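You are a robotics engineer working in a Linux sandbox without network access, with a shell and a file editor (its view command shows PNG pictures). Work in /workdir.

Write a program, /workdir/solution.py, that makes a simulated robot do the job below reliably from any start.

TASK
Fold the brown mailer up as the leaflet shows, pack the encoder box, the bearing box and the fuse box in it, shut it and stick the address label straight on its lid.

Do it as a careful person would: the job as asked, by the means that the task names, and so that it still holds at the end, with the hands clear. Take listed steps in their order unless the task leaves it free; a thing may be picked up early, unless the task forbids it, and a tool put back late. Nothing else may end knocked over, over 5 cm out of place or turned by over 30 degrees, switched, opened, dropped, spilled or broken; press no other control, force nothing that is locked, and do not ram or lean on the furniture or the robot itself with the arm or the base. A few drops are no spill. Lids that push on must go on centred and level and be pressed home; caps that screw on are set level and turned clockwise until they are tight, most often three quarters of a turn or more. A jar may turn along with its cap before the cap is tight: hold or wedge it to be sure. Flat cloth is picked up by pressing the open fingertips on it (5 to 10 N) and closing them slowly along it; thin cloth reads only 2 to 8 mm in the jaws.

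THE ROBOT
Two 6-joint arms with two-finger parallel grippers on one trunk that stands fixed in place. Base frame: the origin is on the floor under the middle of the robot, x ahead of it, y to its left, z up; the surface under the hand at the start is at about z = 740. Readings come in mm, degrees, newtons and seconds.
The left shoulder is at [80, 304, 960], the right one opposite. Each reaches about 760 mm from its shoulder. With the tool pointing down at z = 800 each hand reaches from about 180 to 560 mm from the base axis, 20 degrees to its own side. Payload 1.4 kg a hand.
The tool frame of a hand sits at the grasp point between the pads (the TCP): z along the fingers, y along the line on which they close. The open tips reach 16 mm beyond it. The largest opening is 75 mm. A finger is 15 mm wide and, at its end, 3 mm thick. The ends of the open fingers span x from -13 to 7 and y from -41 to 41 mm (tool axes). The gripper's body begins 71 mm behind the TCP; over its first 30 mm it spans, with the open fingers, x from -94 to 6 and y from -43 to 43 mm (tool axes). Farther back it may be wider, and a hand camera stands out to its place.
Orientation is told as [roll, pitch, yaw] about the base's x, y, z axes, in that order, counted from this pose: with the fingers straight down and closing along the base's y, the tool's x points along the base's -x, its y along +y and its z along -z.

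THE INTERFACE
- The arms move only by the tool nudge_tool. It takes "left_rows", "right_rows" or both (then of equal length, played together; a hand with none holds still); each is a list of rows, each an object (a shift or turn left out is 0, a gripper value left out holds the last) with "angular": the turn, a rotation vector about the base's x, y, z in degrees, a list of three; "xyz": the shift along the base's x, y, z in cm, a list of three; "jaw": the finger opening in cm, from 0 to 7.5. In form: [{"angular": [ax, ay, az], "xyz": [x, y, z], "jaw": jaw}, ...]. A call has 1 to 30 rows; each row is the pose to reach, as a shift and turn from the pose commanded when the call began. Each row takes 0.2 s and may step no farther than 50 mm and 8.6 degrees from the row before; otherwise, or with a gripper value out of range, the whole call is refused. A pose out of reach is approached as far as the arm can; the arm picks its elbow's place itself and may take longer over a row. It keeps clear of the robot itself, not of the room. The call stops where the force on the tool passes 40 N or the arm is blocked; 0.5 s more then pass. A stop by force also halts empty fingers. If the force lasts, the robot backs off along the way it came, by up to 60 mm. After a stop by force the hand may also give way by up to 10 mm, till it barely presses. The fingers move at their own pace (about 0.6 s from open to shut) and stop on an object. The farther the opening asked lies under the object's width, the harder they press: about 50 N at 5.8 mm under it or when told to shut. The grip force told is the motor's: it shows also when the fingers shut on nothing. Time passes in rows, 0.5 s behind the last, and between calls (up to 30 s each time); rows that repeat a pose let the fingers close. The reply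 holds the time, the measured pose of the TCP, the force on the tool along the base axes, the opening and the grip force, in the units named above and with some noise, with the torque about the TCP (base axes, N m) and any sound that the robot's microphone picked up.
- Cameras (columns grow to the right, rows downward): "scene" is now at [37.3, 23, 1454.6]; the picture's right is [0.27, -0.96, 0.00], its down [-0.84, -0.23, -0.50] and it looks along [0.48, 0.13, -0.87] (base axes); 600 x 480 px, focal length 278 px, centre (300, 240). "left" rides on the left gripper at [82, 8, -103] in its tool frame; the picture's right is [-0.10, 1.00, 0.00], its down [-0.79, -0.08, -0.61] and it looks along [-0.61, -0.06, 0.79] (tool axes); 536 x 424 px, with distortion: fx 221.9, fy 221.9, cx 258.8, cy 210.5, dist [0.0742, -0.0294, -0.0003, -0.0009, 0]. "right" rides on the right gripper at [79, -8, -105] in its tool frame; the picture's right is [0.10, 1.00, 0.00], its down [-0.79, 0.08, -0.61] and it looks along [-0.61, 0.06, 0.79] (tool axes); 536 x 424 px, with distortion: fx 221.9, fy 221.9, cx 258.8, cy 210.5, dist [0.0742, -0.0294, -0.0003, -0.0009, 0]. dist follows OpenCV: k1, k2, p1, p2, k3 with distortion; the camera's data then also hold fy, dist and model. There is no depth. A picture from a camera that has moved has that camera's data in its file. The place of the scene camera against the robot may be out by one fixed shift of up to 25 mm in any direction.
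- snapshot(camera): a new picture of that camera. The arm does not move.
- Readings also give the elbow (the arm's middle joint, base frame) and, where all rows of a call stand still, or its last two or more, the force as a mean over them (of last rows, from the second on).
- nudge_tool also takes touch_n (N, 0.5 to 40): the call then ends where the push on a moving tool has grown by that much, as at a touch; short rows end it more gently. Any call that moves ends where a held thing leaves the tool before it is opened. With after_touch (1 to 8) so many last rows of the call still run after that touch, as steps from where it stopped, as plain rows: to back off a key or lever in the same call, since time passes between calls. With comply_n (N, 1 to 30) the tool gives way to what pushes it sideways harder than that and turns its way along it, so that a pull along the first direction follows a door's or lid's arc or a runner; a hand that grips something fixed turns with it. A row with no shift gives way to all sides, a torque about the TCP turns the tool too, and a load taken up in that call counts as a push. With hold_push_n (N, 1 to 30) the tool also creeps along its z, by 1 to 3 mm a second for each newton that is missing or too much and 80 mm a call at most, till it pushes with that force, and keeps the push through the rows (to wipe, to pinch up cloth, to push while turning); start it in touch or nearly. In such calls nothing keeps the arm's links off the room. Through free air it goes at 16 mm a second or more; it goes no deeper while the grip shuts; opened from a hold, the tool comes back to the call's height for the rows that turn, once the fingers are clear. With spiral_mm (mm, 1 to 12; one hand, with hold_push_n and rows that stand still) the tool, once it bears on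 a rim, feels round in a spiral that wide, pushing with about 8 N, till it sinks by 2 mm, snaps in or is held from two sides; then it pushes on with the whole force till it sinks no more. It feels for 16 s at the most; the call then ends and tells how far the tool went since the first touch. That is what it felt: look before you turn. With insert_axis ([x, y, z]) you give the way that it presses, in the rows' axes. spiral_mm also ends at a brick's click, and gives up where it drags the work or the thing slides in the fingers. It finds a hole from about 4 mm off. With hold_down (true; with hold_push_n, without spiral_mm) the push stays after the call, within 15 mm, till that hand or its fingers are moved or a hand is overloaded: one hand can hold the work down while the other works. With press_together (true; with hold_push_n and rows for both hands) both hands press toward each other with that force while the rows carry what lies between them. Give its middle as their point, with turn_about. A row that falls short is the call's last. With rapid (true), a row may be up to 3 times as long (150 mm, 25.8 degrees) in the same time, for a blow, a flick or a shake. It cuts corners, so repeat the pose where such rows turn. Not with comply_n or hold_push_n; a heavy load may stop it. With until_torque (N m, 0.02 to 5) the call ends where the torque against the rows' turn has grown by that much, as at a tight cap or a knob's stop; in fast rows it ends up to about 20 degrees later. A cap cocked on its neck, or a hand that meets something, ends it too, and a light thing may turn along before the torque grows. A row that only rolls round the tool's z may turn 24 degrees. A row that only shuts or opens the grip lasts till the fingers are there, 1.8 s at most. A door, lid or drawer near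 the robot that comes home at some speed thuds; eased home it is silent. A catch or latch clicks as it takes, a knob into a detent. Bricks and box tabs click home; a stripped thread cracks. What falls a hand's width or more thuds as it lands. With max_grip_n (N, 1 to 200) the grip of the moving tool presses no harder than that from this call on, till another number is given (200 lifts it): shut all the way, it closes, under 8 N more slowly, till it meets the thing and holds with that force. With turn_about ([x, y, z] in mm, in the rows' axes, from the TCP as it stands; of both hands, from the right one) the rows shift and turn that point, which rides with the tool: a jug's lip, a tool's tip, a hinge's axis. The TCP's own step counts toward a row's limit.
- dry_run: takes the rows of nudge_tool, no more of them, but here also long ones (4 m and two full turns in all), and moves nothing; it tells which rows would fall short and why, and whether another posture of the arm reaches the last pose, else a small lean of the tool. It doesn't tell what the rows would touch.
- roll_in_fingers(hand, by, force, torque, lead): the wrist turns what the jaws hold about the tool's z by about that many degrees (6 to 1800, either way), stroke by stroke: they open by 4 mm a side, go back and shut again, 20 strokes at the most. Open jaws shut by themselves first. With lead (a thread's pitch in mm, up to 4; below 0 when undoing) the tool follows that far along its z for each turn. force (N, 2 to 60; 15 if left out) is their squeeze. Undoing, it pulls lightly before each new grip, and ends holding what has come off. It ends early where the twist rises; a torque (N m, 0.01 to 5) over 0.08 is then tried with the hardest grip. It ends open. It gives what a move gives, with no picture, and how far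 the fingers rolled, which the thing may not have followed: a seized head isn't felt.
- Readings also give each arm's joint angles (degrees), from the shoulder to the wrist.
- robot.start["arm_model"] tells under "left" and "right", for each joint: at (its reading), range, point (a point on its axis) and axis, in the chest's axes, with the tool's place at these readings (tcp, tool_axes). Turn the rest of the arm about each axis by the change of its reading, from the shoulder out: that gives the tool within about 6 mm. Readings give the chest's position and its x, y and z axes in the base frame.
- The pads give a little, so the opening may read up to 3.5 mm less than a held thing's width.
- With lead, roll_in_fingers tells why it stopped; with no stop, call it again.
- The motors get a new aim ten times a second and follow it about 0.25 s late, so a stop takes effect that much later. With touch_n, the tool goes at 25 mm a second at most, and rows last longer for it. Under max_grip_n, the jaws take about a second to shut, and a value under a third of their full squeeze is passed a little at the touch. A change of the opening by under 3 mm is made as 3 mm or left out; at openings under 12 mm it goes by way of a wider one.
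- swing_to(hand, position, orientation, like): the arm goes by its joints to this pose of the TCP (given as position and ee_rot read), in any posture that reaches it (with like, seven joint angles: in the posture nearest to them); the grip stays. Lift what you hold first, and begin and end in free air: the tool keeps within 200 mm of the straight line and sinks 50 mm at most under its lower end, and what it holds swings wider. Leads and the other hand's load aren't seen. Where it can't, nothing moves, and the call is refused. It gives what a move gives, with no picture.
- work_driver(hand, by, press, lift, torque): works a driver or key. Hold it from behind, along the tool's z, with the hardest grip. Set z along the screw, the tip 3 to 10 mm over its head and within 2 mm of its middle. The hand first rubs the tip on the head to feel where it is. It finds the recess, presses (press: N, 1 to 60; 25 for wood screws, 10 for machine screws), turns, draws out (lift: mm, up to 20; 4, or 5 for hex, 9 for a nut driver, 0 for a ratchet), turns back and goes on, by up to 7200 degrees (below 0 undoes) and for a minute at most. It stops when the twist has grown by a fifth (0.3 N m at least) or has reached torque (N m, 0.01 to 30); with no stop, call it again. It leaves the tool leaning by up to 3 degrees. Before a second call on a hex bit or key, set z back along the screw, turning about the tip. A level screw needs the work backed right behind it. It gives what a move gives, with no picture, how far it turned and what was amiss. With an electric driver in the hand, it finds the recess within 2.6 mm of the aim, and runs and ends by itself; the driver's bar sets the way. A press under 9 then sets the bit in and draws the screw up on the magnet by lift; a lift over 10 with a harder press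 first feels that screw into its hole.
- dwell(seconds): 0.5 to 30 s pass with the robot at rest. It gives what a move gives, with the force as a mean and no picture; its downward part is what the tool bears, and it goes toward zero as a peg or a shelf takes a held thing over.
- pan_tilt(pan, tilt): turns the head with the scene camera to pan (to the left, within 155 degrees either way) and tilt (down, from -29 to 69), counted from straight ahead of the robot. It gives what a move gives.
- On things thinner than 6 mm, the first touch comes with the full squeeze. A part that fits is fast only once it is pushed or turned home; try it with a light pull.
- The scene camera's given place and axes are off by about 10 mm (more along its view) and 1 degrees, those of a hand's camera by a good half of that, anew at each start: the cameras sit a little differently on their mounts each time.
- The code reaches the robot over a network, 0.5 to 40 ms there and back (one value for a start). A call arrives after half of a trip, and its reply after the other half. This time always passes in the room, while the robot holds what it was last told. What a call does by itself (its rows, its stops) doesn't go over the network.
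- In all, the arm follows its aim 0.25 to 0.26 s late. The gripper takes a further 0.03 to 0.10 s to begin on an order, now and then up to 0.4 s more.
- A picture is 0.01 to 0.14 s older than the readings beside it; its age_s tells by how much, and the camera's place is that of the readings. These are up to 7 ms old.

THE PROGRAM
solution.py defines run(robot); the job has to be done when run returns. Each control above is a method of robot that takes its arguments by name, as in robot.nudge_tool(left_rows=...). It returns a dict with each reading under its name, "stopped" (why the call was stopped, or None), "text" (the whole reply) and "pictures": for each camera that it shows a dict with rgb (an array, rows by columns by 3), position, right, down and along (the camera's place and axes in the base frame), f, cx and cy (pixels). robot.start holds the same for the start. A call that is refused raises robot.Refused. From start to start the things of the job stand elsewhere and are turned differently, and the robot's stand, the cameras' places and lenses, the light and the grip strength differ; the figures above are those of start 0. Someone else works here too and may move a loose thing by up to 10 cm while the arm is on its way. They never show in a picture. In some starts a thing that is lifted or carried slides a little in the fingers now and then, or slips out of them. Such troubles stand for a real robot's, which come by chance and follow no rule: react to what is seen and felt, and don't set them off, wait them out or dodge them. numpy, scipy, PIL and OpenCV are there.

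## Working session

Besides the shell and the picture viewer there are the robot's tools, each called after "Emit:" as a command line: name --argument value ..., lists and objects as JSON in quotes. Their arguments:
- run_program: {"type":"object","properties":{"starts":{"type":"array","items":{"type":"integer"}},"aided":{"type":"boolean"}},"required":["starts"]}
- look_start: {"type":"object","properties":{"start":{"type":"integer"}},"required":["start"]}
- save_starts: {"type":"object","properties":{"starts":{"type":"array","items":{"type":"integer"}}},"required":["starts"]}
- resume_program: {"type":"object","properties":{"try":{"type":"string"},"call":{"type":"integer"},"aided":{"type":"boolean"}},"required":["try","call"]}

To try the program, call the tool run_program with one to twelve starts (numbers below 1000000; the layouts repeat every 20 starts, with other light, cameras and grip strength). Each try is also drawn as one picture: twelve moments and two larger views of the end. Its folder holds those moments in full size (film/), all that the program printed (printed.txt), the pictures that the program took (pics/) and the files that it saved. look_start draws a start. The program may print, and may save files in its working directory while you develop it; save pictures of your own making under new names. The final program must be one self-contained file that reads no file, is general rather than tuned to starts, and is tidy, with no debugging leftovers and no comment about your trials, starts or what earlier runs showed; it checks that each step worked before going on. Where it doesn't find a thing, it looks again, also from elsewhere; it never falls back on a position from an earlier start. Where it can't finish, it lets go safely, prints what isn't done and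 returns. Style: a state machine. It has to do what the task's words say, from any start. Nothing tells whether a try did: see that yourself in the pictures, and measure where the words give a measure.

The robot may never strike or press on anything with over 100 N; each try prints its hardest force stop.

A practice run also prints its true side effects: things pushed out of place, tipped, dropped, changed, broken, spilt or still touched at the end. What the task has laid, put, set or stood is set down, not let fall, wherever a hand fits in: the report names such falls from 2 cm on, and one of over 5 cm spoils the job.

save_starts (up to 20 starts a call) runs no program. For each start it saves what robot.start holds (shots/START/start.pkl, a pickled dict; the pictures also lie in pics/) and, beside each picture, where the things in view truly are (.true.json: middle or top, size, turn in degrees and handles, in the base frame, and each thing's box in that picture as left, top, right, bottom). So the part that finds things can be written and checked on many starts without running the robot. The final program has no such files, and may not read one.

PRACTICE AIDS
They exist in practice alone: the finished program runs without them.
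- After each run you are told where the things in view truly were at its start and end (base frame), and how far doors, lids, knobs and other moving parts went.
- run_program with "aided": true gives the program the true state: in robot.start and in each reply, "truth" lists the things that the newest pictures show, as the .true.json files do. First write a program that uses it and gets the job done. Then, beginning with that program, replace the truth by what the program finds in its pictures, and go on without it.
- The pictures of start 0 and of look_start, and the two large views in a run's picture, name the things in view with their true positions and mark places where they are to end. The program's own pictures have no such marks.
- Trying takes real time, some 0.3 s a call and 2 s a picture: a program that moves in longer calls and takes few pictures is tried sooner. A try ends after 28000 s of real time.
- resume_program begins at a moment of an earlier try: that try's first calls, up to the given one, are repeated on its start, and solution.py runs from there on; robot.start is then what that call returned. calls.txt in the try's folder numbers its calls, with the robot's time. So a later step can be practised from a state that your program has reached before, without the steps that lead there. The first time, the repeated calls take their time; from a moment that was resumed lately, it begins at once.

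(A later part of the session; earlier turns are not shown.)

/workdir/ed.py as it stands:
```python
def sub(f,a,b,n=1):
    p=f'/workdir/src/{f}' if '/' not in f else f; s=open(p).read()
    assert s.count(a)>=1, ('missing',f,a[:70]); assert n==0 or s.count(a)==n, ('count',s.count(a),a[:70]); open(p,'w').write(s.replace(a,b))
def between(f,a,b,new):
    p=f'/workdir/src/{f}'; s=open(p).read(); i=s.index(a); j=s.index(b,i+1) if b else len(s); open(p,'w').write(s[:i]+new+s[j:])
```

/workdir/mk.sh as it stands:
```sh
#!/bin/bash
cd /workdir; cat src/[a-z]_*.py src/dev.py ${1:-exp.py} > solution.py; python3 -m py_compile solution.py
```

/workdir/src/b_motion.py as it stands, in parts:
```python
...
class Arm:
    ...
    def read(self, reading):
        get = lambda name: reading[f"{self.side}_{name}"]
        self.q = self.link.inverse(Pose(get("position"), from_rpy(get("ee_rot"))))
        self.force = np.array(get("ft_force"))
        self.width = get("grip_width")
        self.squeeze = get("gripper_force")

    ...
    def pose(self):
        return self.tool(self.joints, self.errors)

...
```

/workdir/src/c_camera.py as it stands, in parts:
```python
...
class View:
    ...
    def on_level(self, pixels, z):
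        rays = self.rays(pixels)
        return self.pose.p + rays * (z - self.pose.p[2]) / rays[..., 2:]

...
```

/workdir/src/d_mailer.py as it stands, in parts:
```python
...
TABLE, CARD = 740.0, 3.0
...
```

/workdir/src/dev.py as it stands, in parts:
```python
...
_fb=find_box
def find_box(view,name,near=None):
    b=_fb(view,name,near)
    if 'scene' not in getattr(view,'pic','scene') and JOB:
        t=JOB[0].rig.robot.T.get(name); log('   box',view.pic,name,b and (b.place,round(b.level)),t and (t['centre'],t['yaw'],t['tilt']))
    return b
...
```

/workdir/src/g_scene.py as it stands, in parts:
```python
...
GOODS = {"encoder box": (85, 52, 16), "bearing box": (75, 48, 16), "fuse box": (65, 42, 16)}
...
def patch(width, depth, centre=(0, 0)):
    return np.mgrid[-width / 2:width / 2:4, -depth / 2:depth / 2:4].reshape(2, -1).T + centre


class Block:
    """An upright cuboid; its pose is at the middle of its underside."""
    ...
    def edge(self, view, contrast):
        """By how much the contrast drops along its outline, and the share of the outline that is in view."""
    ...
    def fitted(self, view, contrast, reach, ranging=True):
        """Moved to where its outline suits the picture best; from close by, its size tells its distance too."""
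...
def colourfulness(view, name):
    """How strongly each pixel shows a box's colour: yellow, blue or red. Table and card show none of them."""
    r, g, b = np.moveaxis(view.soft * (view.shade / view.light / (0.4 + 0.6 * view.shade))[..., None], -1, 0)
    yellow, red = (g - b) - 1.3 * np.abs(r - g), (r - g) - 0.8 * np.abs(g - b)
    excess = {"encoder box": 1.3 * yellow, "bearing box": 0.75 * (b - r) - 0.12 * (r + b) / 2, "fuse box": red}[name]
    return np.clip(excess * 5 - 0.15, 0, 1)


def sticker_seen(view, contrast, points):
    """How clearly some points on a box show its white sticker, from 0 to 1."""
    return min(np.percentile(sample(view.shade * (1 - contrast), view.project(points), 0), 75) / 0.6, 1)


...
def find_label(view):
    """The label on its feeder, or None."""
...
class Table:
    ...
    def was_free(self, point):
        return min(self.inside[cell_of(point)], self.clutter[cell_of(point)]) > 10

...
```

```bash
cd /workdir && cat src/g_scene.py; cat t29.py; grep -n find_box fake.py
```

```text
# ------------------------------------------------- the table and what is on it

CELL = 5.0
CELLS = np.stack(np.meshgrid(np.arange(0, 1100, CELL), np.arange(-1000, 1000, CELL), [0.0], indexing="ij"), -1)[:, :, 0]
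GOODS = {"encoder box": (85, 52, 16), "bearing box": (75, 48, 16), "fuse box": (65, 42, 16)}
LABEL, FEEDER, FEEDER_BEHIND = (55, 72, 0), (120, 118, 75), 47.0
LABEL_LEVEL = TABLE + FEEDER[2]


def top_view(view, image, z):
    return sample(image.astype(np.float32), view.project(CELLS + Z * z), 0)


def cell_of(points):
    return tuple(np.clip(((points[..., i] - CELLS[0, 0, i]) / CELL + 0.5).astype(int), 0, CELLS.shape[i] - 1) for i in (0, 1))


def best_place(layers, step):
    """The place (x, y, yaw) at which the least of the layers' means is highest; a layer is a top view and points on it."""
    best = -np.inf, None
    for yaw in range(-180, 180, step):
        means = []
        for raster, points in layers:
            cells = np.round(points @ turn(Z * yaw)[:2, :2].T / CELL).astype(int)
            half = np.abs(cells).max()
            kernel = np.zeros((2 * half + 1,) * 2, np.float32)
            kernel[tuple((cells + half).T)] = 1
            means.append(cv2.filter2D(raster, -1, kernel / kernel.sum(), borderType=cv2.BORDER_CONSTANT))
        score = np.min(means, 0)
        if score.max() > best[0]:
            best = score.max(), np.r_[CELLS.reshape(-1, 3)[score.argmax(), :2], yaw]
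    return best


def patch(width, depth, centre=(0, 0)):
    return np.mgrid[-width / 2:width / 2:4, -depth / 2:depth / 2:4].reshape(2, -1).T + centre


class Block:
    """An upright cuboid; its pose is at the middle of its underside."""

    def __init__(self, size, place, level=TABLE):
        self.size, self.place, self.level = np.array(size, float), np.array(place, float), level
        self.pose = flat_pose(place[0], place[1], level, place[2])
        self.top, self.flat = level + size[2], size[2] < size[1]
        self.corners = self.pose((np.array(list(np.ndindex(2, 2, 2))) - [0.5, 0.5, 0]) * size)

    def gap(self, points):
        """How far points lie from it, seen from above."""
        beyond = np.abs((points - self.pose.p) @ self.pose.R[:, :2]) - self.size[:2] / 2
        return np.linalg.norm(np.maximum(beyond, 0), axis=-1) + np.minimum(beyond.max(-1), 0)

    def outline(self, view):
        return cv2.convexHull(view.project(self.corners).astype(np.float32))[:, 0]

    def edge(self, view, contrast):
        """By how much the contrast drops along its outline, and the share of the outline that is in view."""
        corners = self.outline(view)
        sides = np.roll(corners, -1, 0) - corners
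        points = (corners + sides * np.linspace(0.08, 0.92, 14)[:, None, None]).reshape(-1, 2)
        outward, lengths = np.tile(unit(sides[:, ::-1] * [1, -1] + 1e-9), (14, 1)), np.tile(np.linalg.norm(sides, axis=1), 14)
        weights = lengths * (sample(view.open, points, 0) == 1)
        drop = sample(contrast, points - 1.5 * outward, 0) - sample(contrast, points + 1.5 * outward, 0)
        return drop @ weights / (weights.sum() + 0.1 * lengths.sum()), weights.sum() / lengths.sum()

    def fitted(self, view, contrast, reach, ranging=True):
        """Moved to where its outline suits the picture best; from close by, its size tells its distance too."""
        best, sight = self, self.pose.p - view.pose.p
        ways = np.vstack([np.eye(4)[:3], np.insert(unit(sight), 2, 0) * 2])[:3 + (ranging and np.linalg.norm(sight) < 280)]
        for step in reach * 0.5 ** np.arange(6):
            blurred = cv2.GaussianBlur(contrast, (0, 0), 0.3 + step * view.f[0] / np.linalg.norm(sight) / 2)
            for _ in range(4):
                tries = [best] + [Block(self.size, best.place + step * way[:3], best.level + step * way[3]) for way in np.r_[ways, -ways]]
                best = max(tries, key=lambda block: block.edge(view, blurred)[0] - (abs(block.level - self.level) > 12))
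                if best is tries[0]:
                    break
        return best


def colourfulness(view, name):
    """How strongly each pixel shows a box's colour: yellow, blue or red. Table and card show none of them."""
    r, g, b = np.moveaxis(view.soft * (view.shade / view.light / (0.4 + 0.6 * view.shade))[..., None], -1, 0)
    yellow, red = (g - b) - 1.3 * np.abs(r - g), (r - g) - 0.8 * np.abs(g - b)
    excess = {"encoder box": 1.3 * yellow, "bearing box": 0.75 * (b - r) - 0.12 * (r + b) / 2, "fuse box": red}[name]
    return np.clip(excess * 5 - 0.15, 0, 1)


def sticker_seen(view, contrast, points):
    """How clearly some points on a box show its white sticker, from 0 to 1."""
    return min(np.percentile(sample(view.shade * (1 - contrast), view.project(points), 0), 75) / 0.6, 1)


def find_box(view, name, near=None, table=None):
    """The box that a view shows best, or None; if it is expected somewhere, only near there and at that level.

    Given the table, the box may also have tumbled onto its side or its back, wherever there was room."""
    size, contrast = np.array(GOODS[name]), colourfulness(view, name) * view.open
    level, guesses = near.level if near else TABLE, [near.place] if near else []
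    pixels = np.argwhere(contrast > 0.3)
    blobs = cv2.connectedComponents(cv2.dilate((contrast > 0.3).astype(np.uint8), np.ones((3, 3))))[1][tuple(pixels.T)]
    ground = view.on_level(pixels[:, ::-1], level + 0.7 * size[2])[:, :2].astype(np.float32) if len(pixels) else None
    for blob in np.nonzero(np.bincount(blobs) > 25)[0]:
        own = blobs == blob
        around = (np.linalg.norm(ground - ground[own].mean(0), axis=1) < size[0]) & (np.bincount(blobs)[blobs] > 12)
        for middle, extent, yaw in {cv2.minAreaRect(ground[chosen]) for chosen in (own, own | around)}:
            if 35 < max(extent) < (2.2 if table else 1.5) * size[0] and (not near or np.linalg.norm(middle - near.place[:2]) < 160):
                guesses += [(*middle, yaw), (*middle, yaw + 90)]

    def merit(box):
        drop, seen = box.edge(view, contrast)
        marked = sticker_seen(view, contrast, box.pose(patch(*0.55 * size[:2]) @ np.eye(3)[:2] + Z * size[2])) * box.flat
        return drop * (seen > 0.55) * max(marked, 0.75 * bool(table and drop > 0.4 and table.was_free(box.pose.p)))

    boxes = [Block(size, guess, level).fitted(view, contrast, 6) for guess in guesses]
    if table:
        boxes += [Block(size[[0, 2, 1]], guess, level).fitted(view, contrast, 10) for guess in guesses]
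    box = max(boxes, key=merit, default=None)
    return box if box and merit(box) > 0.2 else None


def find_label(view):
    """The label on its feeder, or None."""
    white = np.clip(3 * view.shade - 1.3, 0, 1) * (view.tint < -0.1) * view.open
    dark = (view.tint < -0.45) * (view.shade < 0.65) * view.open
    around = patch(FEEDER[0] - 14, FEEDER[1] - 14, (0, FEEDER_BEHIND))
    around = around[(np.abs(around) > np.array(LABEL[:2]) / 2 + 5).any(1)]
    score, place = best_place([(top_view(view, white, LABEL_LEVEL), patch(LABEL[0] - 4, LABEL[1] - 4)),
                               (top_view(view, dark, LABEL_LEVEL), around)], 6)
    return Block(LABEL, place, LABEL_LEVEL).fitted(view, np.clip(view.shade, 0.3, 0.9), 4, False) if score > 0.55 else None


def find_label_near(view, frame):
    """The pose of the label within the plane of a frame at which it is expected, or None."""
    view = view.at(frame.inv() * view.pose)
    white = np.clip(0.45 - view.tint, 0, 0.8) * np.clip(2.5 * view.shade - 0.5, 0, 1)
    white = cv2.morphologyEx(white, cv2.MORPH_CLOSE, np.ones((5, 5)))
    inner = patch(LABEL[0] - 6, LABEL[1] - 6) @ np.eye(3)[:2]
    filled = lambda label: sample(white, view.project(label.pose(inner)), 0).mean()
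    tries = [Block(LABEL, place, 0) for place in np.mgrid[-24:25:4, -24:25:4, -24:25:8].reshape(3, -1).T]
    label = max(tries, key=lambda label: filled(label) + label.edge(view, white)[0]).fitted(view, white, 4, False)
    return frame * label.pose if filled(label) > 0.45 and label.edge(view, white)[0] > 0.2 else None


def feeder_under(label):
    return Block(FEEDER, (*label.pose([0, FEEDER_BEHIND, 0])[:2], label.place[2]))


def find_blank(view):
    """The flat blank, or None."""
    card = np.clip(1.5 - 2 * np.abs(view.tint - 1), 0, 1) * (view.shade > 0.5) * view.open
    points = np.argwhere(PANEL_MAP[::8, ::8] >= 0)[:, ::-1] * 4.0 - 300
    score, place = best_place([(top_view(view, card, TABLE + CARD), points)], 6)
    return Mailer(place) if score > 0.5 else None


def signed_distance(mask):
    """For each cell, how far it lies outside the masked ones."""
    far = lambda cells: cv2.distanceTransform(cells.astype(np.uint8), cv2.DIST_L2, 5)
    return (np.where(mask, 0.5 - far(mask), far(~mask) - 0.5) * CELL).clip(-999, 999)


class Table:
    """The table's top and what stands on it, from a view of it all."""

    TALLEST = 300.0

    def __init__(self, view, blank, label, boxes):
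        known = cv2.resize(blank.silhouette(view).astype(np.uint8), view.light.shape[::-1])
        for block in [label, feeder_under(label), *boxes.values()]:
            cv2.fillConvexPoly(known, np.round(block.outline(view)).astype(np.int32), 1)
        known = np.maximum(cv2.dilate(known, np.ones((13, 13))), view.open < 1)
        tint = cv2.GaussianBlur(view.tint, (0, 0), 1)
        bare = top_view(view, (np.abs(tint) < 0.21) & (view.shade > 0.3) & (view.open == 1), TABLE) > 0.5
        labels = cv2.connectedComponents(cv2.morphologyEx(bare.astype(np.uint8), cv2.MORPH_OPEN, np.ones((4, 4))))[1]
        sizes = np.bincount(labels.ravel()) * (np.arange(labels.max() + 1) > 0)
        corners = cv2.boxPoints(cv2.minAreaRect(np.argwhere(sizes[labels] > 0.12 * sizes.max())[:, ::-1].astype(np.float32)))
        top = cv2.fillConvexPoly(np.zeros(bare.shape, np.uint8), np.round(corners).astype(np.int32), 1)
        self.inside = -signed_distance(top > 0)
        strange = (self.inside > 25) & ~bare & (top_view(view, known, TABLE) < 0.5)
        self.clutter = signed_distance(cv2.morphologyEx(strange.astype(np.uint8), cv2.MORPH_OPEN, np.ones((4, 4))) > 0)
        self.update(label, boxes)

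    def update(self, label, boxes):
        """Notes where the label and the loose boxes are."""
        self.label, self.boxes = label, boxes
        self.layers = [(self.clutter, TABLE + self.TALLEST)]
        for blocks in ([label, feeder_under(label)], list(boxes.values())):
            if blocks:
                gaps = [block.gap(CELLS) for block in blocks]
                self.layers.append((np.min(gaps, 0), max(block.top for block in blocks)))

    def support(self, points):
        """How far points lie inside the table's edge."""
        return self.inside[cell_of(points)]

    def was_free(self, point):
        return min(self.inside[cell_of(point)], self.clutter[cell_of(point)]) > 10

    def clearance(self, points):
        """How far points keep off all that stands on the table, the mailer aside."""
        cells = cell_of(points)
        return np.min([np.maximum(gaps[cells], points[..., 2] - top) for gaps, top in self.layers], 0)
from t22 import *
d=rd('156_7'); job=job_at(d,594)[0]; ims=[]; rig=job.rig; pm=picmap(d)
for c in (577,583,584,594,600,601,604,605):
    if c not in pm: continue
    if 'scene' in pm[c]: v=lv(pm[c]); v.balance(rig.white); v.pose=rig.head
    else: v,arm=hand_view(d,c,job)
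    im=gam(v.rgb).copy(); t0=time.time(); b=find_box(v,'bearing box',None,rig.table); ct=colourfulness(v,'bearing box')
    if b: cv2.polylines(im,[b.outline(v).round().astype('i4')],True,(0,255,0)); print(c,b.size,b.place,b.level,b.edge(v,ct),time.time()-t0)
    tb=Block((75,16,48),(375,462,-146)); print('   true',tb.edge(v,ct),tb.fitted(v,ct,3).edge(v,ct))
    ims.append(cv2.resize(im[150:300,50:290],(480,300),interpolation=cv2.INTER_CUBIC) if 'scene' in pm[c] else im[:300,:480])
sheet(ims,3)
21:S.find_box=lambda v,n,level=0,near=None:S.JOB[0].rig.table.boxes[n]; S.Job.find_label=lambda j:j.rig.table.label; S.find_label=lambda v:S.JOB[0].rig.table.label
31:    job.views=[None]; rig.mailer=TB; rig.head=v.pose; rig.table=Table(v,TB,find_label(v),{n:find_box(v,n) for n in GOODS}); job.state='clear'
```

```bash
cd /workdir && cat src/h_plan.py | head -175; cat fake.py
```

```text
# ------------------------------------------------------ where to look from

SIGHT = unit([-0.3, 0, 0.95])       # in tool axes, the middle of what a hand's camera sees beyond the fingers
TILTS = np.mgrid[-40:41:8, -40:41:8, -30:31:30].reshape(3, -1).T
HAND = np.vstack(hand_parts(60))


def vantage(rig, arm, target, axes, distance):
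    """The free pose nearest to the given tool axes and distance from which a hand's camera sees a point."""
    tries = [(tilt, far) for tilt in TILTS for far in (-30, 0, 40, 80, 130, 190)]
    tilts, fars = map(np.array, zip(*tries))
    R = Rotation.from_rotvec(tilts, degrees=True).as_matrix() @ axes
    places = target - R @ SIGHT * (distance + fars[:, None]) - R @ arm.mount.p
    cloud = lambda points: places[:, None] + np.einsum("nij,kj->nki", R, points)
    lack = (np.maximum(5 - arm.margin(Pose(places, R)), 0) + np.maximum(15 - trunk_gap(cloud(BULK)), 0)
            + np.maximum(35 - rig.table.clearance(cloud(HAND)).min(1), 0) + np.maximum(TABLE + 75 - places[:, 2], 0))
    cost = 50 * lack + np.linalg.norm(tilts * [1, 1, 0.5], axis=1) + np.abs(fars) / 4
    obstacles, rooms = rig.obstacles(arm), {}
    for i in np.argsort(cost)[:600]:
        rooms[i] = (hand_gap(Pose(places[i], R[i]), 75, obstacles[:, :3]) - obstacles[:, 3]).min() - 10 * lack[i]
        if rooms[i] + 10 * lack[i] > 35:
            break
    best = max(rooms, key=lambda i: min(rooms[i], 35))
    return Pose(places[best], R[best])


def parked(arm):
    return Pose([255, -520 * arm.link.sign, 950], facing(35 * arm.link.sign, 0))


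# ------------------------------------------------ where to put the mailer

GRID_STEP = np.array([15, 15, 10])
PLACES = np.mgrid[215:591:15, -210:271:15, -180:180:10].astype(float)
PLACES_SHAPE, PLACES = PLACES.shape[1:], PLACES.reshape(3, -1).T
HOPELESS, REGRIP = 8000.0, 300.0        # costs are reckoned in millimetres of way


def yielded(step):
    """Roughly the pose that has to be commanded for a step's push."""
    twist = np.cross(step.pose.R @ WRIST_TO_TCP / 1000, step.push) / STIFFNESS[-1]
    return step.pose.nudged(np.r_[2 * step.push + np.cross(twist, step.pose.R @ WRIST_TO_TCP), np.degrees(twist)])


def thinned(poses, mm, deg):
    kept = []
    for pose in poses:
        if not any(np.linalg.norm(pose.p - k.p) < mm and np.trace(pose.R.T @ k.R) > 1 + 2 * cosd(deg) for k in kept):
            kept.append(pose)
    return kept


class Sketch:
    """Stands in for the rig and only notes the steps that some work takes."""

    class Hand:
        def __init__(self, side):
            self.side, self.steps, self.width = side, [], 0.0

    def __init__(self, work, mailer):
        self.left, self.right = self.Hand("left"), self.Hand("right")
        self.first, self.clicks = None, 0
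        work(self, mailer)

    go, other = Rig.go, Rig.other

    def reach(self, arm, pose, jaw=None, settle=0):
        self.first = self.first or (arm.side, pose, jaw)
        self.play({arm: [Step(pose, jaw)]})

    def play(self, paths, settle=0, **options):
        for arm, steps in paths.items():
            for step in steps:
                arm.width = arm.width if step.jaw is None else step.jaw
                arm.steps.append(step)
            arm.pose = arm.goal = steps[-1].pose

    def wait(self, seconds):
        pass

    def expect(self, arm, least, most):
        pass


def placed(places, points):
    """Points of the mailer's frame for each of many places (x, y, yaw)."""
    c, s = cosd(places[:, 2:]), sind(places[:, 2:])
    x, y, z = np.asarray(points, float).T
    return np.stack([places[:, :1] + c * x - s * y, places[:, 1:2] + s * x + c * y, z + 0 * c], -1)


def least(measure, places, points):
    """For each place of the mailer, the least that a measure gives over some points of its frame."""
    parts = np.array_split(places, 1 + len(places) * len(points) // 100000)
    return np.concatenate([measure(placed(part, points)).min(1) for part in parts])


def at_origin(mailer):
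    return Mailer((0, 0, 0), mailer.angles)


def shortfall(value, wanted):
    """Nought where a value is as wanted, one where it is zero, and more below that."""
    return np.maximum(1 - value / wanted, 0) ** 2


def reach_left(arm, poses, places):
    """For each place of the mailer, the degrees that the arm has to spare over some poses in its frame."""
    spare = np.full(len(places), 30.0)
    turns = Rotation.from_euler("z", places[:, 2:], degrees=True).as_matrix()
    for pose in poses:
        live = np.nonzero(spare > 0)[0]
        margin = arm.margin(Pose(placed(places[live], [pose.p])[:, 0], turns[live] @ pose.R))
        spare[live] = np.min([spare[live], margin, 2 + trunk_gap(placed(places[live], pose(BULK))) / 2.5], 0)
    return spare


def shape_cost(table, mailer, places):
    """How badly the mailer suits each place: by coming near other things, the robot or the table's edge."""
    outline = at_origin(mailer).locate(CORNERS, CORNER_PANEL)
    off_stand = lambda points: np.minimum(np.maximum(points[..., 0] - 150, TABLE + 50 - points[..., 2]), points[..., 0] - 50)
    room = least(lambda points: np.minimum(table.clearance(points), off_stand(points)), places, outline)
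    support = least(table.support, places, [outline.mean(0), np.zeros(3)])
    return 1500 * (shortfall(room, 30) + shortfall(support - 30, 45))


def work_cost(rig, work, mailer, places):
    """How badly each place suits some work: for the arms' reach, the hands' room and the table's support."""
    sketch, cost = Sketch(work, at_origin(mailer)), np.zeros(len(places))
    for arm, steps in ((rig.left, sketch.left.steps), (rig.right, sketch.right.steps)):
        if steps:
            spare = reach_left(arm, thinned([yielded(step) for step in steps] + [step.pose for step in steps], 14, 6), places)
            cost += np.where(spare > 0, 1500 * shortfall(spare, 7), HOPELESS)
            live = places[cost < HOPELESS]
            cloud = np.vstack([pose(HAND) for pose in thinned([step.pose for step in steps], 30, 15)])
            room = least(rig.table.clearance, live, cloud)
            pressed = [step.pose(TIP) for step in steps if step.push[2] < -2 and step.pose(TIP)[2] < TABLE + 10] + [np.zeros(3)]
            support = least(rig.table.support, live, pressed[::3] + pressed[-1:])
            cost[cost < HOPELESS] += 1500 * (shortfall(room, 20) + shortfall(support, 25))
    return cost


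# ---------------------------------------------------- getting it there

class Drag:
    """Slides the flat blank under the closed fingers of both hands."""

    SPOTS = np.mgrid[-230:231:20, -110:271:20, 0:1].reshape(3, -1).T.astype(float)
    FORCE = 7.0

    def __init__(self, rig):
        self.rig = rig

    def works(self, places):
        return np.ones(len(places), bool)

    def spots(self, mailer):
        """Points well inside the panels that lie flat, and clear of those that don't."""
        flat = np.nonzero(mailer.axes[:, 2, 2] > cosd(4))[0]
        depth = cv2.distanceTransform(np.isin(PANEL_MAP, flat).astype(np.uint8), cv2.DIST_L2, 5) / 2
        spots = self.SPOTS[depth[tuple(((self.SPOTS[:, 1::-1] + 300) * 2).astype(int).T)] > 15]
        standing = at_origin(mailer).skin()
        standing = standing[standing[:, 2] > TABLE + 40]
        return spots[cdist(spots[:, :2], standing[:, :2]).min(1, initial=999) > 70] + Z * (TABLE + CARD)

    def tools(self, arm, tips):
        """The tool's poses over some points: as upright as the reach allows, for a leaning finger digs in when pushed."""
        out = (tips - arm.link.root) * [1, 1, 0]
        back = np.interp(np.linalg.norm(out, axis=-1, keepdims=True), (430, 520, 620), (0, 13, 36))
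        R = Rotation.from_rotvec((np.cross(unit(out), Z) * back).reshape(-1, 3), degrees=True).as_matrix()
        R = R.reshape(*tips.shape, 3) @ turn(X * 10 * arm.link.sign) @ FINGERS_DOWN
        return Pose(tips - R @ TIP, R)

    def choose(self, mailer, places):
import solution as S, sys, pickle, io
from vt import *
class Fake:
    class Refused(Exception): pass
    def __init__(s,start):
        s.start=dict(pickle.load(open(f'shots/{start}/start.pkl','rb'))); s.o={k:v for k,v in s.start.items() if k not in('pictures','truth')}; s.o['text']=''; s.o['stopped']=None
        s.P={a:Pose(s.o[a+'_position'],from_rpy(s.o[a+'_ee_rot'])) for a in SIDES}
    def nudge_tool(s,**k):
        for a in SIDES:
            if a+'_rows' in k:
                rows=k[a+'_rows']; r=rows[-1]; s.P[a]=s.P[a].nudged(np.r_[np.array(r['xyz'])*10,r['angular']]); n=len(rows)
                s.o[a+'_position']=s.P[a].p; s.o[a+'_ee_rot']=Rotation.from_matrix(s.P[a].R@FINGERS_DOWN.T).as_euler('xyz',degrees=True)
                for r in rows:
                    if 'jaw' in r: s.o[a+'_grip_width']=r['jaw']*10
        s.o['clock']+=.2*n+.5; return dict(s.o)
    def dwell(s,seconds): s.o['clock']+=seconds; return dict(s.o)
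S.PLAY[:]=1e-3; S.BACKLASH[:]=0; S.PLAY_PER_LOAD[:]=0; S.DROOP[:]=0; S.STIFFNESS[:]*=1
S.Rig.expect=lambda *a:None
def obs(job,guesses,arms,spreads=(),shift=3): job.rig.mailer=guesses[0]
S.Job.still_there=lambda *a:True; S.Job.sight_label=lambda j,s:j.rig.table.label; S.Job.observe=obs; S.Job.sight_blank=lambda j:None; S.Job.lies_inside=lambda *a:True; S.Rig.look=lambda r,a:None
S.find_box=lambda v,n,level=0,near=None:S.JOB[0].rig.table.boxes[n]; S.Job.find_label=lambda j:j.rig.table.label; S.find_label=lambda v:S.JOB[0].rig.table.label
S.find_label_near=lambda v,f:f
S.checkpoint=lambda *a:None; S.DEV.update(stop=None,abort=True)
for s in map(int,sys.argv[1:]):
    p,t=undump(glob.glob(f'runs/*_start{s}/survey.pkl')[0]); v=View(p); t={**tru(s),**t}
    v.balance(v.table_colour([440,0,740],(130,450))); o=t['brown mailer']; TB=Mailer([*o['centre'][:2],o['yaw']])
    v.doubt=np.array([15.]*3+[1.]*3); v=Fit([v],TB,doubts()).views[0]
    S.LOG[0]=open(f'v/fake{s}.txt','w'); r=Counting(Fake(s)); r.T={}; job=Job(r); S.JOB[:]=[job]; rig=job.rig; t0=time.time(); S.T0[0]=t0
    rig.play({a:line(a.goal,parked(a),jaw=75) for a in rig.arms.values()})
    for solid in rig.left.solids()+rig.right.solids(): v.hide(solid,10)
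    job.views=[None]; rig.mailer=TB; rig.head=v.pose; rig.table=Table(v,TB,find_label(v),{n:find_box(v,n) for n in GOODS}); job.state='clear'
    try: job.run()
    except SystemExit: pass
    L=open(f'v/fake{s}.txt').read()
    print(s,job.state,job.fold_number,f't={r.clock:.0f} cpu={time.time()-t0:.0f} calls={r.n}','ways',L.count('WAY'),'LOW',L.count('LOW'),'ROUTE',L.count('ROUTE'),flush=True)
```

```bash
cd /workdir && python3 - <<'E'
from ed import *
sub('dev.py',"def find_box(view,name,near=None):\n    b=_fb(view,name,near)","def find_box(view,name,near=None,table=None):\n    b=_fb(view,name,near,table)")
sub('./fake.py',"S.find_box=lambda v,n,level=0,near=None:","S.find_box=lambda v,n,near=None,table=None:")
E
./mk.sh; python3 t29.py
```

```text
577 [75. 48. 16.] [362.1 488.3 100.5] 740.0 (np.float32(0.47735545), np.float32(1.0)) 0.06453776359558105
   true (np.float32(0.36014012), np.float32(1.0)) (np.float32(0.41594797), np.float32(1.0))
584 [75. 48. 16.] [374.7 470.6  35.4] 742.4328408437194 (np.float32(0.49465224), np.float32(1.0)) 0.07921004295349121
   true (np.float32(0.041105267), np.float32(1.0)) (np.float32(0.227573), np.float32(1.0))
594 [75. 16. 48.] [376.8 462.6  44.4] 740.0 (np.float32(0.4891818), np.float32(1.0)) 0.07097268104553223
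   true (np.float32(0.33261797), np.float32(1.0)) (np.float32(0.48942575), np.float32(1.0))
601 [75. 16. 48.] [405.3 479.8  33.3] 728.2860320277271 (np.float32(0.5051964), np.float32(1.0)) 0.07909154891967773
   true (np.float32(0.01730031), np.float32(1.0)) (np.float32(0.8576419), np.float32(1.0))
605 [75. 16. 48.] [397.1 475.1  33.3] 728.2872493430822 (np.float32(0.56588614), np.float32(1.0)) 0.0855104923248291
   true (np.float32(0.032200202), np.float32(1.0)) (np.float32(0.8367595), np.float32(1.0))
```

View /workdir/v/a.png

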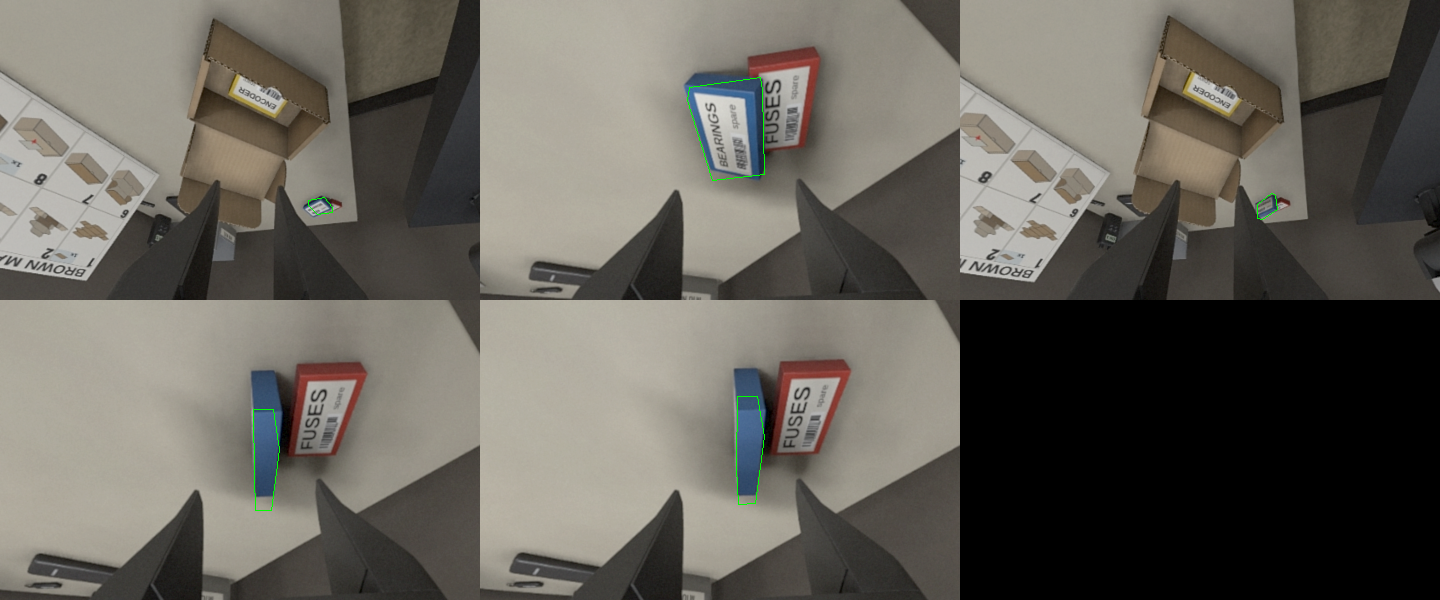

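```bash
cd /workdir && python3 - <<'E'
from ed import *
s=open('src/g_scene.py').read()
a=s.index("def find_box(view, name"); b=s.index("def find_label(view)")
new='''def blocks_seen(view, contrast, size, level, near):
    """Blocks of a size, fitted to the blobs of a contrast picture that could be one."""
    guesses = [near.place] if near else []
    pixels = np.argwhere(contrast > 0.3)
    blobs = cv2.connectedComponents(cv2.dilate((contrast > 0.3).astype(np.uint8), np.ones((3, 3))))[1][tuple(pixels.T)]
    ground = view.on_level(pixels[:, ::-1], level + max(size[2] - 5, 0) ** 0.9)[:, :2].astype(np.float32) if len(pixels) else None
    for blob in np.nonzero(np.bincount(blobs) > 25)[0]:
        own = blobs == blob
        around = (np.linalg.norm(ground - ground[own].mean(0), axis=1) < size[0]) & (np.bincount(blobs)[blobs] > 12)
        for middle, extent, yaw in {cv2.minAreaRect(ground[chosen]) for chosen in (own, own | around)}:
            if 35 < max(extent) < 1.3 * size[0] + size[2] and (not near or np.linalg.norm(middle - near.place[:2]) < 160):
                guesses += [(*middle, yaw), (*middle, yaw + 90)]
    return [Block(size, guess, level).fitted(view, contrast, 4 + size[2] / 8) for guess in guesses]


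def find_box(view, name, near=None, table=None):
    """The box that a view shows best, or None; if it is expected somewhere, only near there and at that level.

    Given the table, the box may also have tumbled onto its side or its back, wherever there was room."""
    size, contrast = np.array(GOODS[name]), colourfulness(view, name) * view.open

    def merit(box):
        drop, seen = box.edge(view, contrast)
        marked = sticker_seen(view, contrast, box.pose(patch(*0.55 * size[:2]) @ np.eye(3)[:2] + Z * size[2])) * box.flat
        return drop * (seen > 0.55) * max(marked, 0.75 * bool(table and drop > 0.4 and table.was_free(box.pose.p)))

    sizes = [size, size[[0, 2, 1]]] if table else [size]
    box = max((box for size in sizes for box in blocks_seen(view, contrast, size, near.level if near else TABLE, near)), key=merit, default=None)
    return box if box and merit(box) > 0.2 else None


'''
new=new.replace("level + max(size[2] - 5, 0) ** 0.9","level + 0.6 * size[2]")
open('src/g_scene.py','w').write(s[:a]+new+s[b:])
E
./mk.sh; python3 t29.py; sed -n 175,330p src/h_plan.py
```

```text
577 [75. 48. 16.] [361.8 487.3 101.4] 740.0 (np.float32(0.47620082), np.float32(1.0)) 0.07246160507202148
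   true (np.float32(0.36014012), np.float32(1.0)) (np.float32(0.41594797), np.float32(1.0))
584 [75. 48. 16.] [374.7 470.7  35.6] 742.4239056506311 (np.float32(0.4932797), np.float32(1.0)) 0.08979535102844238
   true (np.float32(0.041105267), np.float32(1.0)) (np.float32(0.227573), np.float32(1.0))
594 [75. 16. 48.] [376.7 462.5  44.4] 740.0 (np.float32(0.489426), np.float32(1.0)) 0.04701590538024902
   true (np.float32(0.33261797), np.float32(1.0)) (np.float32(0.48942575), np.float32(1.0))
601 [75. 16. 48.] [383.5 465.1  33.3] 731.8274376890788 (np.float32(0.77161986), np.float32(1.0)) 0.05083489418029785
   true (np.float32(0.01730031), np.float32(1.0)) (np.float32(0.8576419), np.float32(1.0))
605 [75. 16. 48.] [383.3 465.2  33.3] 731.8277545407541 (np.float32(0.77917355), np.float32(1.0)) 0.05446314811706543
   true (np.float32(0.032200202), np.float32(1.0)) (np.float32(0.8367595), np.float32(1.0))
    def choose(self, mailer, places):
        """For each hand the spot that suits a way best, or None."""
        spots, table, merits = self.spots(mailer), self.rig.table, []
        tracks = placed(places, spots)
        for arm in self.rig.arms.values():
            tools = self.tools(arm, tracks)
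            cloud = lambda points: tools.p[..., None, :] + np.einsum("...ij,kj->...ki", tools.R, points)
            spare = [table.support(tracks) / 3 - 4, trunk_gap(cloud(BULK)) / 3, table.clearance(cloud(HAND)).min(-1) / 3 - 2]
            spare += [arm.margin(Pose(tools.p + Z * up, tools.R)) - 2 for up in (-15, 60)]
            merits.append(np.min(spare, (0, 1)).clip(None, 10))
        dx, dy = np.moveaxis(tracks[:, :, None, :2] - tracks[:, None, :, :2], -1, 0)
        apart = np.maximum(dy - 120, np.minimum(np.abs(dx) - 215, dy + 20)).min(0)
        merit = np.minimum(np.minimum(merits[0][:, None], merits[1]), apart / 8) + np.minimum(apart, 160) / 1000
        pair = np.unravel_index(merit.argmax(), merit.shape)
        if merit[pair] > 1:
            return dict(zip(self.rig.arms.values(), spots[list(pair)]))

    def stroke(self, arm, track):
        """Steps along a piece of track, at the height at which the fingers feel the card."""
        felt = Z * (arm.pose.p[2] - track[0].p[2] - 1)
        return [Step(b.shifted(felt), push=self.FORCE * (0.55 * (b.p - a.p) / (np.linalg.norm(b.p - a.p) + 1) - Z))
                for a, b in zip(track, track[1:])]

    def slide(self, mailer, places):
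        """Goes as much of the way as one setting of the fingers allows; returns the place reached, or None."""
        places = places[:1 + np.nonzero(np.abs(places[:, 2] - places[0, 2]) <= 62)[0].max()]
        while not (spots := self.choose(mailer, places)):
            if len(places) <= 2:
                return None
            places = places[:max(2, len(places) * 3 // 4)]
        rig, down = self.rig, -Z * self.FORCE
        tracks = {arm: [self.tools(arm, tip) for tip in placed(places, [spot])[:, 0]] for arm, spot in spots.items()}
        for arm, track in tracks.items():
            rig.reach(arm, track[0].shifted(35 * Z), 0)
        rig.play({arm: line(arm.goal, track[0].shifted(12 * Z)) + line(track[0].shifted(12 * Z), track[0], mm=6)
                  + [Step(track[0], push=down)] for arm, track in tracks.items()}, 1)
        for first in range(0, len(places) - 1, 5):
            rig.play({arm: self.stroke(arm, track[first:first + 6]) for arm, track in tracks.items()})
        rig.play({arm: [Step(arm.pose, push=down)] * 2 + [Step(arm.pose)] + line(arm.pose, arm.pose.shifted(Z * 60))
                  for arm in tracks})
        return places[-1]


class WallGrip:
    """Slides the mailer by an upright wall."""

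    def __init__(self, rig, arm, pose):
        self.rig, self.arm, self.pose, self.entry = rig, arm, pose, pose.shifted(50 * Z)

    def works(self, places):
        pose = self.pose.shifted(Z * (TABLE + CARD))
        good = reach_left(self.arm, [pose.shifted(-10 * Z), self.entry.shifted(Z * (TABLE + CARD))], places) > 5
        good[good] = least(self.rig.table.clearance, places[good], pose(HAND)) > 15
        return good

    def take(self, mailer):
        take_wall(self.rig, self.arm, mailer.pose * self.pose)

    def leave(self, mailer):
        leave_wall(self.rig, self.arm)

    def slide(self, mailer, places):
        self.take(mailer)
        self.rig.play({self.arm: [Step(Mailer(place).pose * self.pose, push=-2 * Z) for place in places[1:]]}, 1)
        self.rig.expect(self.arm, 0.3, 14)
        self.leave(Mailer(places[-1], mailer.angles))
        return places[-1]


class FrontPinch(WallGrip):
    """Slides the mailer by its leaning front wall, which stands upright meanwhile."""

    def __init__(self, rig, arm, camera_side):
        self.rig, self.arm, self.camera_side = rig, arm, camera_side
        bench, down = self.bench(Mailer((0, 0, 0))), -Z * (TABLE + CARD)
        self.pose, self.entry = bench.hand(ray(90) * 33, 0).shifted(down), bench.hand(ray(50) * 38, 10).shifted(down + 60 * Z)

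    def bench(self, mailer):
        bench = Bench(self.rig, mailer, (-30, -HALF_DEPTH), -Y, self.camera_side * X)
        bench.arm = self.arm
        return bench

    def take(self, mailer):
        bench, angle = self.bench(mailer), mailer[FRONT]
        at = lambda angle, lean, width: bench.step(ray(angle) * 38, lean, jaw=width)
        bench.enter(at(angle, 10, 60), drop=60, jaw=60)
        bench.play([at(*row) for row in blend([(angle, 10, 60), (80, 10, 8), (80, 10, 0)], 4)], 2)
        bench.play([Step(at(a, 90 - a, 0).pose.shifted(-5 * Z), push=-3 * Z) for a in (83, 87, 90)])

    def leave(self, mailer):
        bench = self.bench(mailer)
        rows = blend([(90, 0, 0), (90, 0, 15), (80, 25, 15), (50, 70, 15)], 3)      # the wall's spring sets the mailer back
        bench.play([bench.step(ray(a) * 33 - (short, 0), 0, jaw=width) for a, width, short in rows])
        bench.rise(70)


def grips_for(rig, mailer):
    """The ways in which the hands can move the mailer in its present shape."""
    locked = [s for s in (-1, 1) if mailer.locked(s)]
    both = [(arm, s) for arm in rig.arms.values() for s in (-1, 1)]
    if mailer["lid"] > 70:
        return []
    if len(locked) == 2 and mailer[FRONT] > 70:
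        return [WallGrip(rig, arm, front_grip(s)) for arm, s in both]
    if locked:
        return [WallGrip(rig, arm, wall_grip(side, s)) for arm, s in both for side in locked]
    return [FrontPinch(rig, arm, s) for arm, s in both] if mailer[FRONT] > 32 else [Drag(rig)]


@functools.cache
def neighbours():
    """The pairs of neighbouring PLACES and the way between them."""
    index, pairs = np.arange(len(PLACES), dtype=np.int32).reshape(PLACES_SHAPE), []
    for offset in np.array(list(np.ndindex(3, 3, 3))[:13]) - 1:
        a, b = index.ravel(), np.roll(index, offset, (0, 1, 2)).ravel()
        near = (np.abs(PLACES[a, :2] - PLACES[b, :2]) <= GRID_STEP[:2]).all(1)
        pairs.append((a[near], b[near], np.full(near.sum(), np.linalg.norm(offset * [15, 15, 25]))))
    return [np.concatenate(column) for column in zip(*pairs)]


def way_to(rig, mailer, goal_cost):
    """The cheapest way to a good place: its whole cost, the first grip and the places along which that leads."""
    grips, count, edges = grips_for(rig, mailer), len(PLACES), []
    if not grips:
        return np.inf, None, None
    a, b, length = neighbours()
    risk = shape_cost(rig.table, mailer, PLACES)
    for layer, grip in enumerate(grips, 1):
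        good = grip.works(PLACES)
        both, nodes = good[a] & good[b], np.nonzero(good)[0].astype(np.int32)
        edges.append((a[both] + layer * count, b[both] + layer * count, (length * (1 + (risk[a] + risk[b]) / 300))[both]))
        edges.append((nodes, nodes + layer * count, np.full(len(nodes), REGRIP / 2)))
    rows, columns, weights = map(np.concatenate, zip(*edges))
    off = PLACES - mailer.place
    start = np.linalg.norm(np.c_[off[:, :2], wrap(off[:, 2])] / GRID_STEP, axis=1).argmin()
    graph = coo_matrix((weights, (rows, columns)), shape=(count * (len(grips) + 1),) * 2)
    far, before, _ = dijkstra(graph, False, start + count * np.arange(1, len(grips) + 1), True, min_only=True)
    total = far[:count] + goal_cost + risk + REGRIP / 2
    if np.isinf(total.min()):
        return np.inf, None, None
    path = [total.argmin()]
    while before[path[0]] >= 0:
        path.insert(0, before[path[0]])
    held = np.array(path[:[node < count for node in path].index(True)])
    places = np.vstack([mailer.place, PLACES[held[len(held) > 1:] % count]])
    places[:, 2] = np.unwrap(places[:, 2], period=360)
    for _ in range(3):
        places[1:-1] = (places[:-2] + 2 * places[1:-1] + places[2:]) / 4
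    return total.min(), grips[held[0] // count - 1], np.vstack([places[0], blend(places, 2)])
```

```bash
cd /workdir && cat lg.sh; for s in 0 1 3 4 5 6 7; do echo "-- $s"; grep -n 'fold_ear' runs/156_start$s/log.txt | grep 'Lbe\|Rbe' | cut -c1-230; done; grep '== fold[46]' runs/156_start[0134567]/log.txt | cut -c1-170
```

```text
#!/bin/bash
# lg.sh run_start from to [grep -v pattern]
r=${1%%_*}; s=${1##*_}; awk -v a=$2 -v b=$3 '{if (match($0,/^ \[[0-9]+\]/)) c=substr($0,3,RLENGTH-3)+0; else if (match($0,/call [0-9]+/)) c=substr($0,RSTART+5,RLENGTH-5)+0; if (c>=a && c<=b) print}' /workdir/runs/${r}_start$s/log.txt | grep -v "${4:-^$}" | sed -E 's/@\[[-0-9,]*\]//g; s/ w0\.0//g; s/ \|[lr] *$//; s/ \|[lr] +\|/ |/; s/\.( |\])/\1/g; s/  +/ /g; s/\[ /[/g' | cut -c1-${W:-170}
-- 0
106: [221] fold_ear: l[-80,43,42] e[0,1,-4] w0.0 M[401.  89. -91.] B=52 Lbe=107 |l f-:Lbe-1 f+:Lbe-1
107: [222] fold_ear: l[-163,58,63] e[-3,4,0] w0.0 M[401.  89. -91.] Lbe=53 |l 
163: [305] fold_ear: l[86,51,43] e[2,3,-3] w0.0 M[405.  82.  91.] B=58 Rbe=102 |l f-:Rbe0 f+:Rbe0
164: [306] fold_ear: l[167,50,63] e[2,-7,1] w0.0 M[405.  82.  91.] Rbe=51 |l 
-- 1
150: [284] fold_ear: l[-93,57,42] e[-11,13,-4] w0.0 M[415.  93. -90.] B=77 Lbe=34 |l f-:B2 f-:Lbe-0 f-:Lw-0@[8,-20,-63] f+:B2 f+:Lbe-3@[6,9,-11] body:Lw-1
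151: [285] fold_ear: l[-165,57,62] e[-4,3,-1] w0.0 M[414.  93. -90.] B=61 Lbe=30 |l 
171: [317] fold_ear: l[-82,43,45] e[0,2,-1] w0.0 M[415.  92. -90.] B=52 Lbe=105 |l f-:Lbe-0 f+:Lbe0
172: [318] fold_ear: l[-163,60,69] e[-2,7,6] w0.0 M[415.  92. -90.] Lbe=52 |l 
229: [403] fold_ear: l[81,60,45] e[-3,8,-1] w0.0 M[413.  89.  90.] Rbe=19 |l f-:Rbe2@[-36,3,-8] f+:Rbe-4@[-32,9,-13]
248: [433] fold_ear: l[83,56,46] e[-2,7,0] w0.0  |l f+:Rbe-0@[-34,11,-8]
267: [463] fold_ear: l[82,59,45] e[-1,7,-1] w0.0 M[418.  80.  91.]  |l f+:Rbe-3@[-31,10,-11]
-- 3
106: [217] fold_ear: l[-92,48,39] e[-12,5,-6] w0.0 M[399.  69. -91.] B=74 Lbe=81 |l f-:Lbe-0 f+:Lbe0 body:Lw-1
107: [218] fold_ear: l[-164,57,61] e[-4,4,-2] w0.0 M[399.  69. -91.] B=61 Lbe=40 |l 
180: [328] fold_ear: l[87,55,44] e[1,1,-2] w0.0 M[393.  69.  89.] B=49 Rbe=101 |l f-:Rbe1 f+:Rbe0
181: [329] fold_ear: l[168,58,63] e[2,-4,2] w0.0 M[393.  69.  89.] Rbe=50 |l 
-- 4
102: [213] fold_ear: l[-95,56,41] e[-14,12,-5] w0.0 M[420.  88. -91.] B=77 Lbe=42 |l f-:Lw2@[10,-20,-63] f+:Lbe-0@[8,10,-4] body:Lw1
103: [214] fold_ear: l[-162,56,63] e[-1,2,0] w0.0 M[420.  88. -91.] B=62 Lbe=28 |l 
122: [245] fold_ear: l[-95,54,42] e[-14,10,-4] w0.0 M[420.  88. -91.] B=76 Lbe=63 Lw=-2 |l f-:Lbe1 f-:Lw1@[9,-25,-61] f+:Lbe1 body:Lw-0
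123: [246] fold_ear: l[-163,57,64] e[-2,3,1] w0.0 M[420.  88. -91.] B=62 Lbe=32 |l 
132: [265] fold_ear: l[-82,38,42] e[0,2,-3] w0.0 M[421.  88. -91.] B=54 Lbe=106 |l f-:Lbe0 f+:Lbe2
133: [266] fold_ear: l[-162,52,66] e[-1,3,2] w0.0 M[421.  88. -91.] Lbe=53 |l 
182: [341] fold_ear: l[88,50,41] e[2,1,-5] w0.0 M[398.  83.  90.] B=53 Rbe=100 |l f-:Rbe2 f+:Rbe2
183: [342] fold_ear: l[166,53,63] e[0,-4,1] w0.0 M[398.  83.  90.] Rbe=49 |l 
-- 5
111: [221] fold_ear: l[-83,45,42] e[-2,2,-4] w0.0 M[413.  73. -91.] B=53 Lbe=104 |l f-:Lbe-1 f+:Lbe0
112: [222] fold_ear: l[-162,57,61] e[-1,3,-2] w0.0 M[413.  73. -91.] Lbe=51 |l 
167: [304] fold_ear: l[90,57,42] e[6,4,-3] w0.0 M[410.  71.  88.] B=49 Rbe=92 |l f-:Rbe1 f+:Rbe-0
168: [305] fold_ear: l[167,56,62] e[2,-7,0] w0.0 M[410.  71.  88.] Rbe=46 |l 
-- 6
133: [257] fold_ear: l[-92,52,47] e[-12,10,1] w0.0 M[404.  53. -93.] B=71 Lbe=83 |l f-:Lbe1 f+:Lbe-0 body:Lw-4
134: [258] fold_ear: l[-160,58,67] e[0,6,4] w0.0 M[404.  53. -93.] B=60 Lbe=42 |l 
-- 7
100: [208] fold_ear: l[-95,54,43] e[-13,11,-3] w0.0 M[393.  93. -90.] B=76 Lbe=64 Lw=-1 |l f-:Lbe1 f-:Lw-0@[8,-24,-61] f+:Lbe0 body:Lw-1
101: [209] fold_ear: l[-166,57,61] e[-5,3,-2] w0.0 M[393.  93. -90.] B=61 Lbe=33 |l 
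119: [236] fold_ear: l[-83,45,43] e[-2,2,-3] w0.0 M[394.  93. -90.] B=53 Lbe=103 |l f-:Lbe-1 f+:Lbe0
120: [237] fold_ear: l[-163,58,63] e[-2,5,0] w0.0 M[394.  93. -90.] Lbe=51 |l 
180: [325] fold_ear: l[86,53,41] e[2,2,-4] w0.0 M[395.  83.  91.] B=51 Rbe=103 |l f-:Rbe1 f+:Rbe0
181: [326] fold_ear: l[167,54,60] e[3,-5,-2] w0.0 M[395.  83.  91.] Rbe=51 |l 
runs/156_start0/log.txt:== fold4 turn the left ears in call 196 t=336 real=470 M[347.  63.  -7.] F=55 B=62 Lid=1 T=7
runs/156_start0/log.txt:== fold6 turn the right ears in call 268 t=470 real=711 M[403.  89. -91.] F=45 B=48 T=7 Lo=88 Lt=86 Li=94 Lfe=88 Lbe=88
runs/156_start1/log.txt:== fold4 turn the left ears in call 246 t=424 real=572 M[348.  27.   5.] F=54 B=61 Lid=1 T=14
runs/156_start1/log.txt:== fold4 turn the left ears in call 309 t=542 real=808 M[415.  92. -90.] F=48 B=56 Lid=-1 T=15 Lt=-2 Li=7 Lfe=53 Lbe=29
runs/156_start1/log.txt:== fold6 turn the right ears in call 366 t=641 real=1051 M[418.  90. -91.] F=45 B=47 T=15 Lo=88 Lt=89 Li=90 Lfe=88 Lbe=88
runs/156_start1/log.txt:== fold6 turn the right ears in call 423 t=752 real=1348 M[413.  89.  91.] F=44 B=48 T=15 Lo=88 Lt=89 Li=90 Lfe=88 Lbe=88 Ri=8 Rfe=47 Rbe=19
runs/156_start1/log.txt:== fold6 turn the right ears in call 453 t=802 real=1468 M[414.  83.  91.] F=42 B=48 T=15 Lo=88 Lt=89 Li=90 Lfe=88 Lbe=88 Ri=12 Rfe=45 Rbe=19
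runs/156_start3/log.txt:== fold4 turn the left ears in call 192 t=328 real=466 M[376.  36.  -6.] F=54 B=61 Lid=1 T=14
runs/156_start3/log.txt:== fold4 turn the left ears in call 241 t=420 real=611 M[399.  68. -91.] F=47 B=54 Lid=-1 T=14 Lt=-1 Li=7 Lfe=54 Lbe=40
runs/156_start3/log.txt:== fold6 turn the right ears in call 292 t=502 real=788 M[403.  65. -91.] F=45 B=43 Lid=-1 T=14 Lo=87 Lt=88 Li=91 Lfe=87 Lbe=87
runs/156_start3/log.txt:== fold6 turn the right ears in call 348 t=612 real=1090 M[393.  70.  89.] F=46 B=49 T=14 Lo=88 Lt=87 Li=92 Lfe=88 Lbe=88 Rt=-1 Ri=7 Rfe=49 Rbe=50
runs/156_start4/log.txt:== fold4 turn the left ears in call 188 t=329 real=451 M[370.  70.  -3.] F=53 B=62 Lid=1 T=16
runs/156_start4/log.txt:== fold4 turn the left ears in call 237 t=421 real=590 M[420.  88. -91.] F=47 B=55 Lid=-1 T=16 Li=8 Lfe=53 Lbe=27
runs/156_start4/log.txt:== fold4 turn the left ears in call 257 t=455 real=642 M[420.  88. -91.] F=47 B=62 Lid=-1 T=16 Li=8 Lfe=53 Lbe=32 Lw=-1
runs/156_start4/log.txt:== fold6 turn the right ears in call 305 t=541 real=848 M[423.  86. -92.] F=44 B=48 Lid=-1 T=16 Lo=88 Lt=93 Li=87 Lfe=88 Lbe=88 Lw=-1
runs/156_start5/log.txt:== fold4 turn the left ears in call 183 t=311 real=441 M[376.  36.  -4.] F=54 B=62 Lid=1 T=19
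runs/156_start5/log.txt:== fold6 turn the right ears in call 268 t=470 real=724 M[415.  73. -91.] F=45 B=48 Lid=-1 T=18 Lo=88 Lt=88 Li=92 Lfe=88 Lbe=88
runs/156_start6/log.txt:== fold4 turn the left ears in call 219 t=385 real=571 M[391.  39.   5.] F=54 B=60 Lid=1 T=17
runs/156_start6/log.txt:== fold6 turn the right ears in call 308 t=551 real=936 M[407.  45. -94.] F=45 B=44 T=17 Lo=87 Lt=89 Li=91 Lfe=87 Lbe=87
runs/156_start7/log.txt:== fold4 turn the left ears in call 183 t=312 real=454 M[377.  60.  -7.] F=56 B=61 Lid=1 T=16
runs/156_start7/log.txt:== fold4 turn the left ears in call 228 t=397 real=593 M[394.  93. -90.] F=49 B=55 Lid=-1 T=16 Lt=-2 Li=7 Lfe=52 Lbe=30 Lw=-1
runs/156_start7/log.txt:== fold6 turn the right ears in call 288 t=499 real=827 M[395.  87. -91.] F=46 B=46 T=16 Lo=88 Lt=87 Li=92 Lfe=88 Lbe=88 Lw=-1
```

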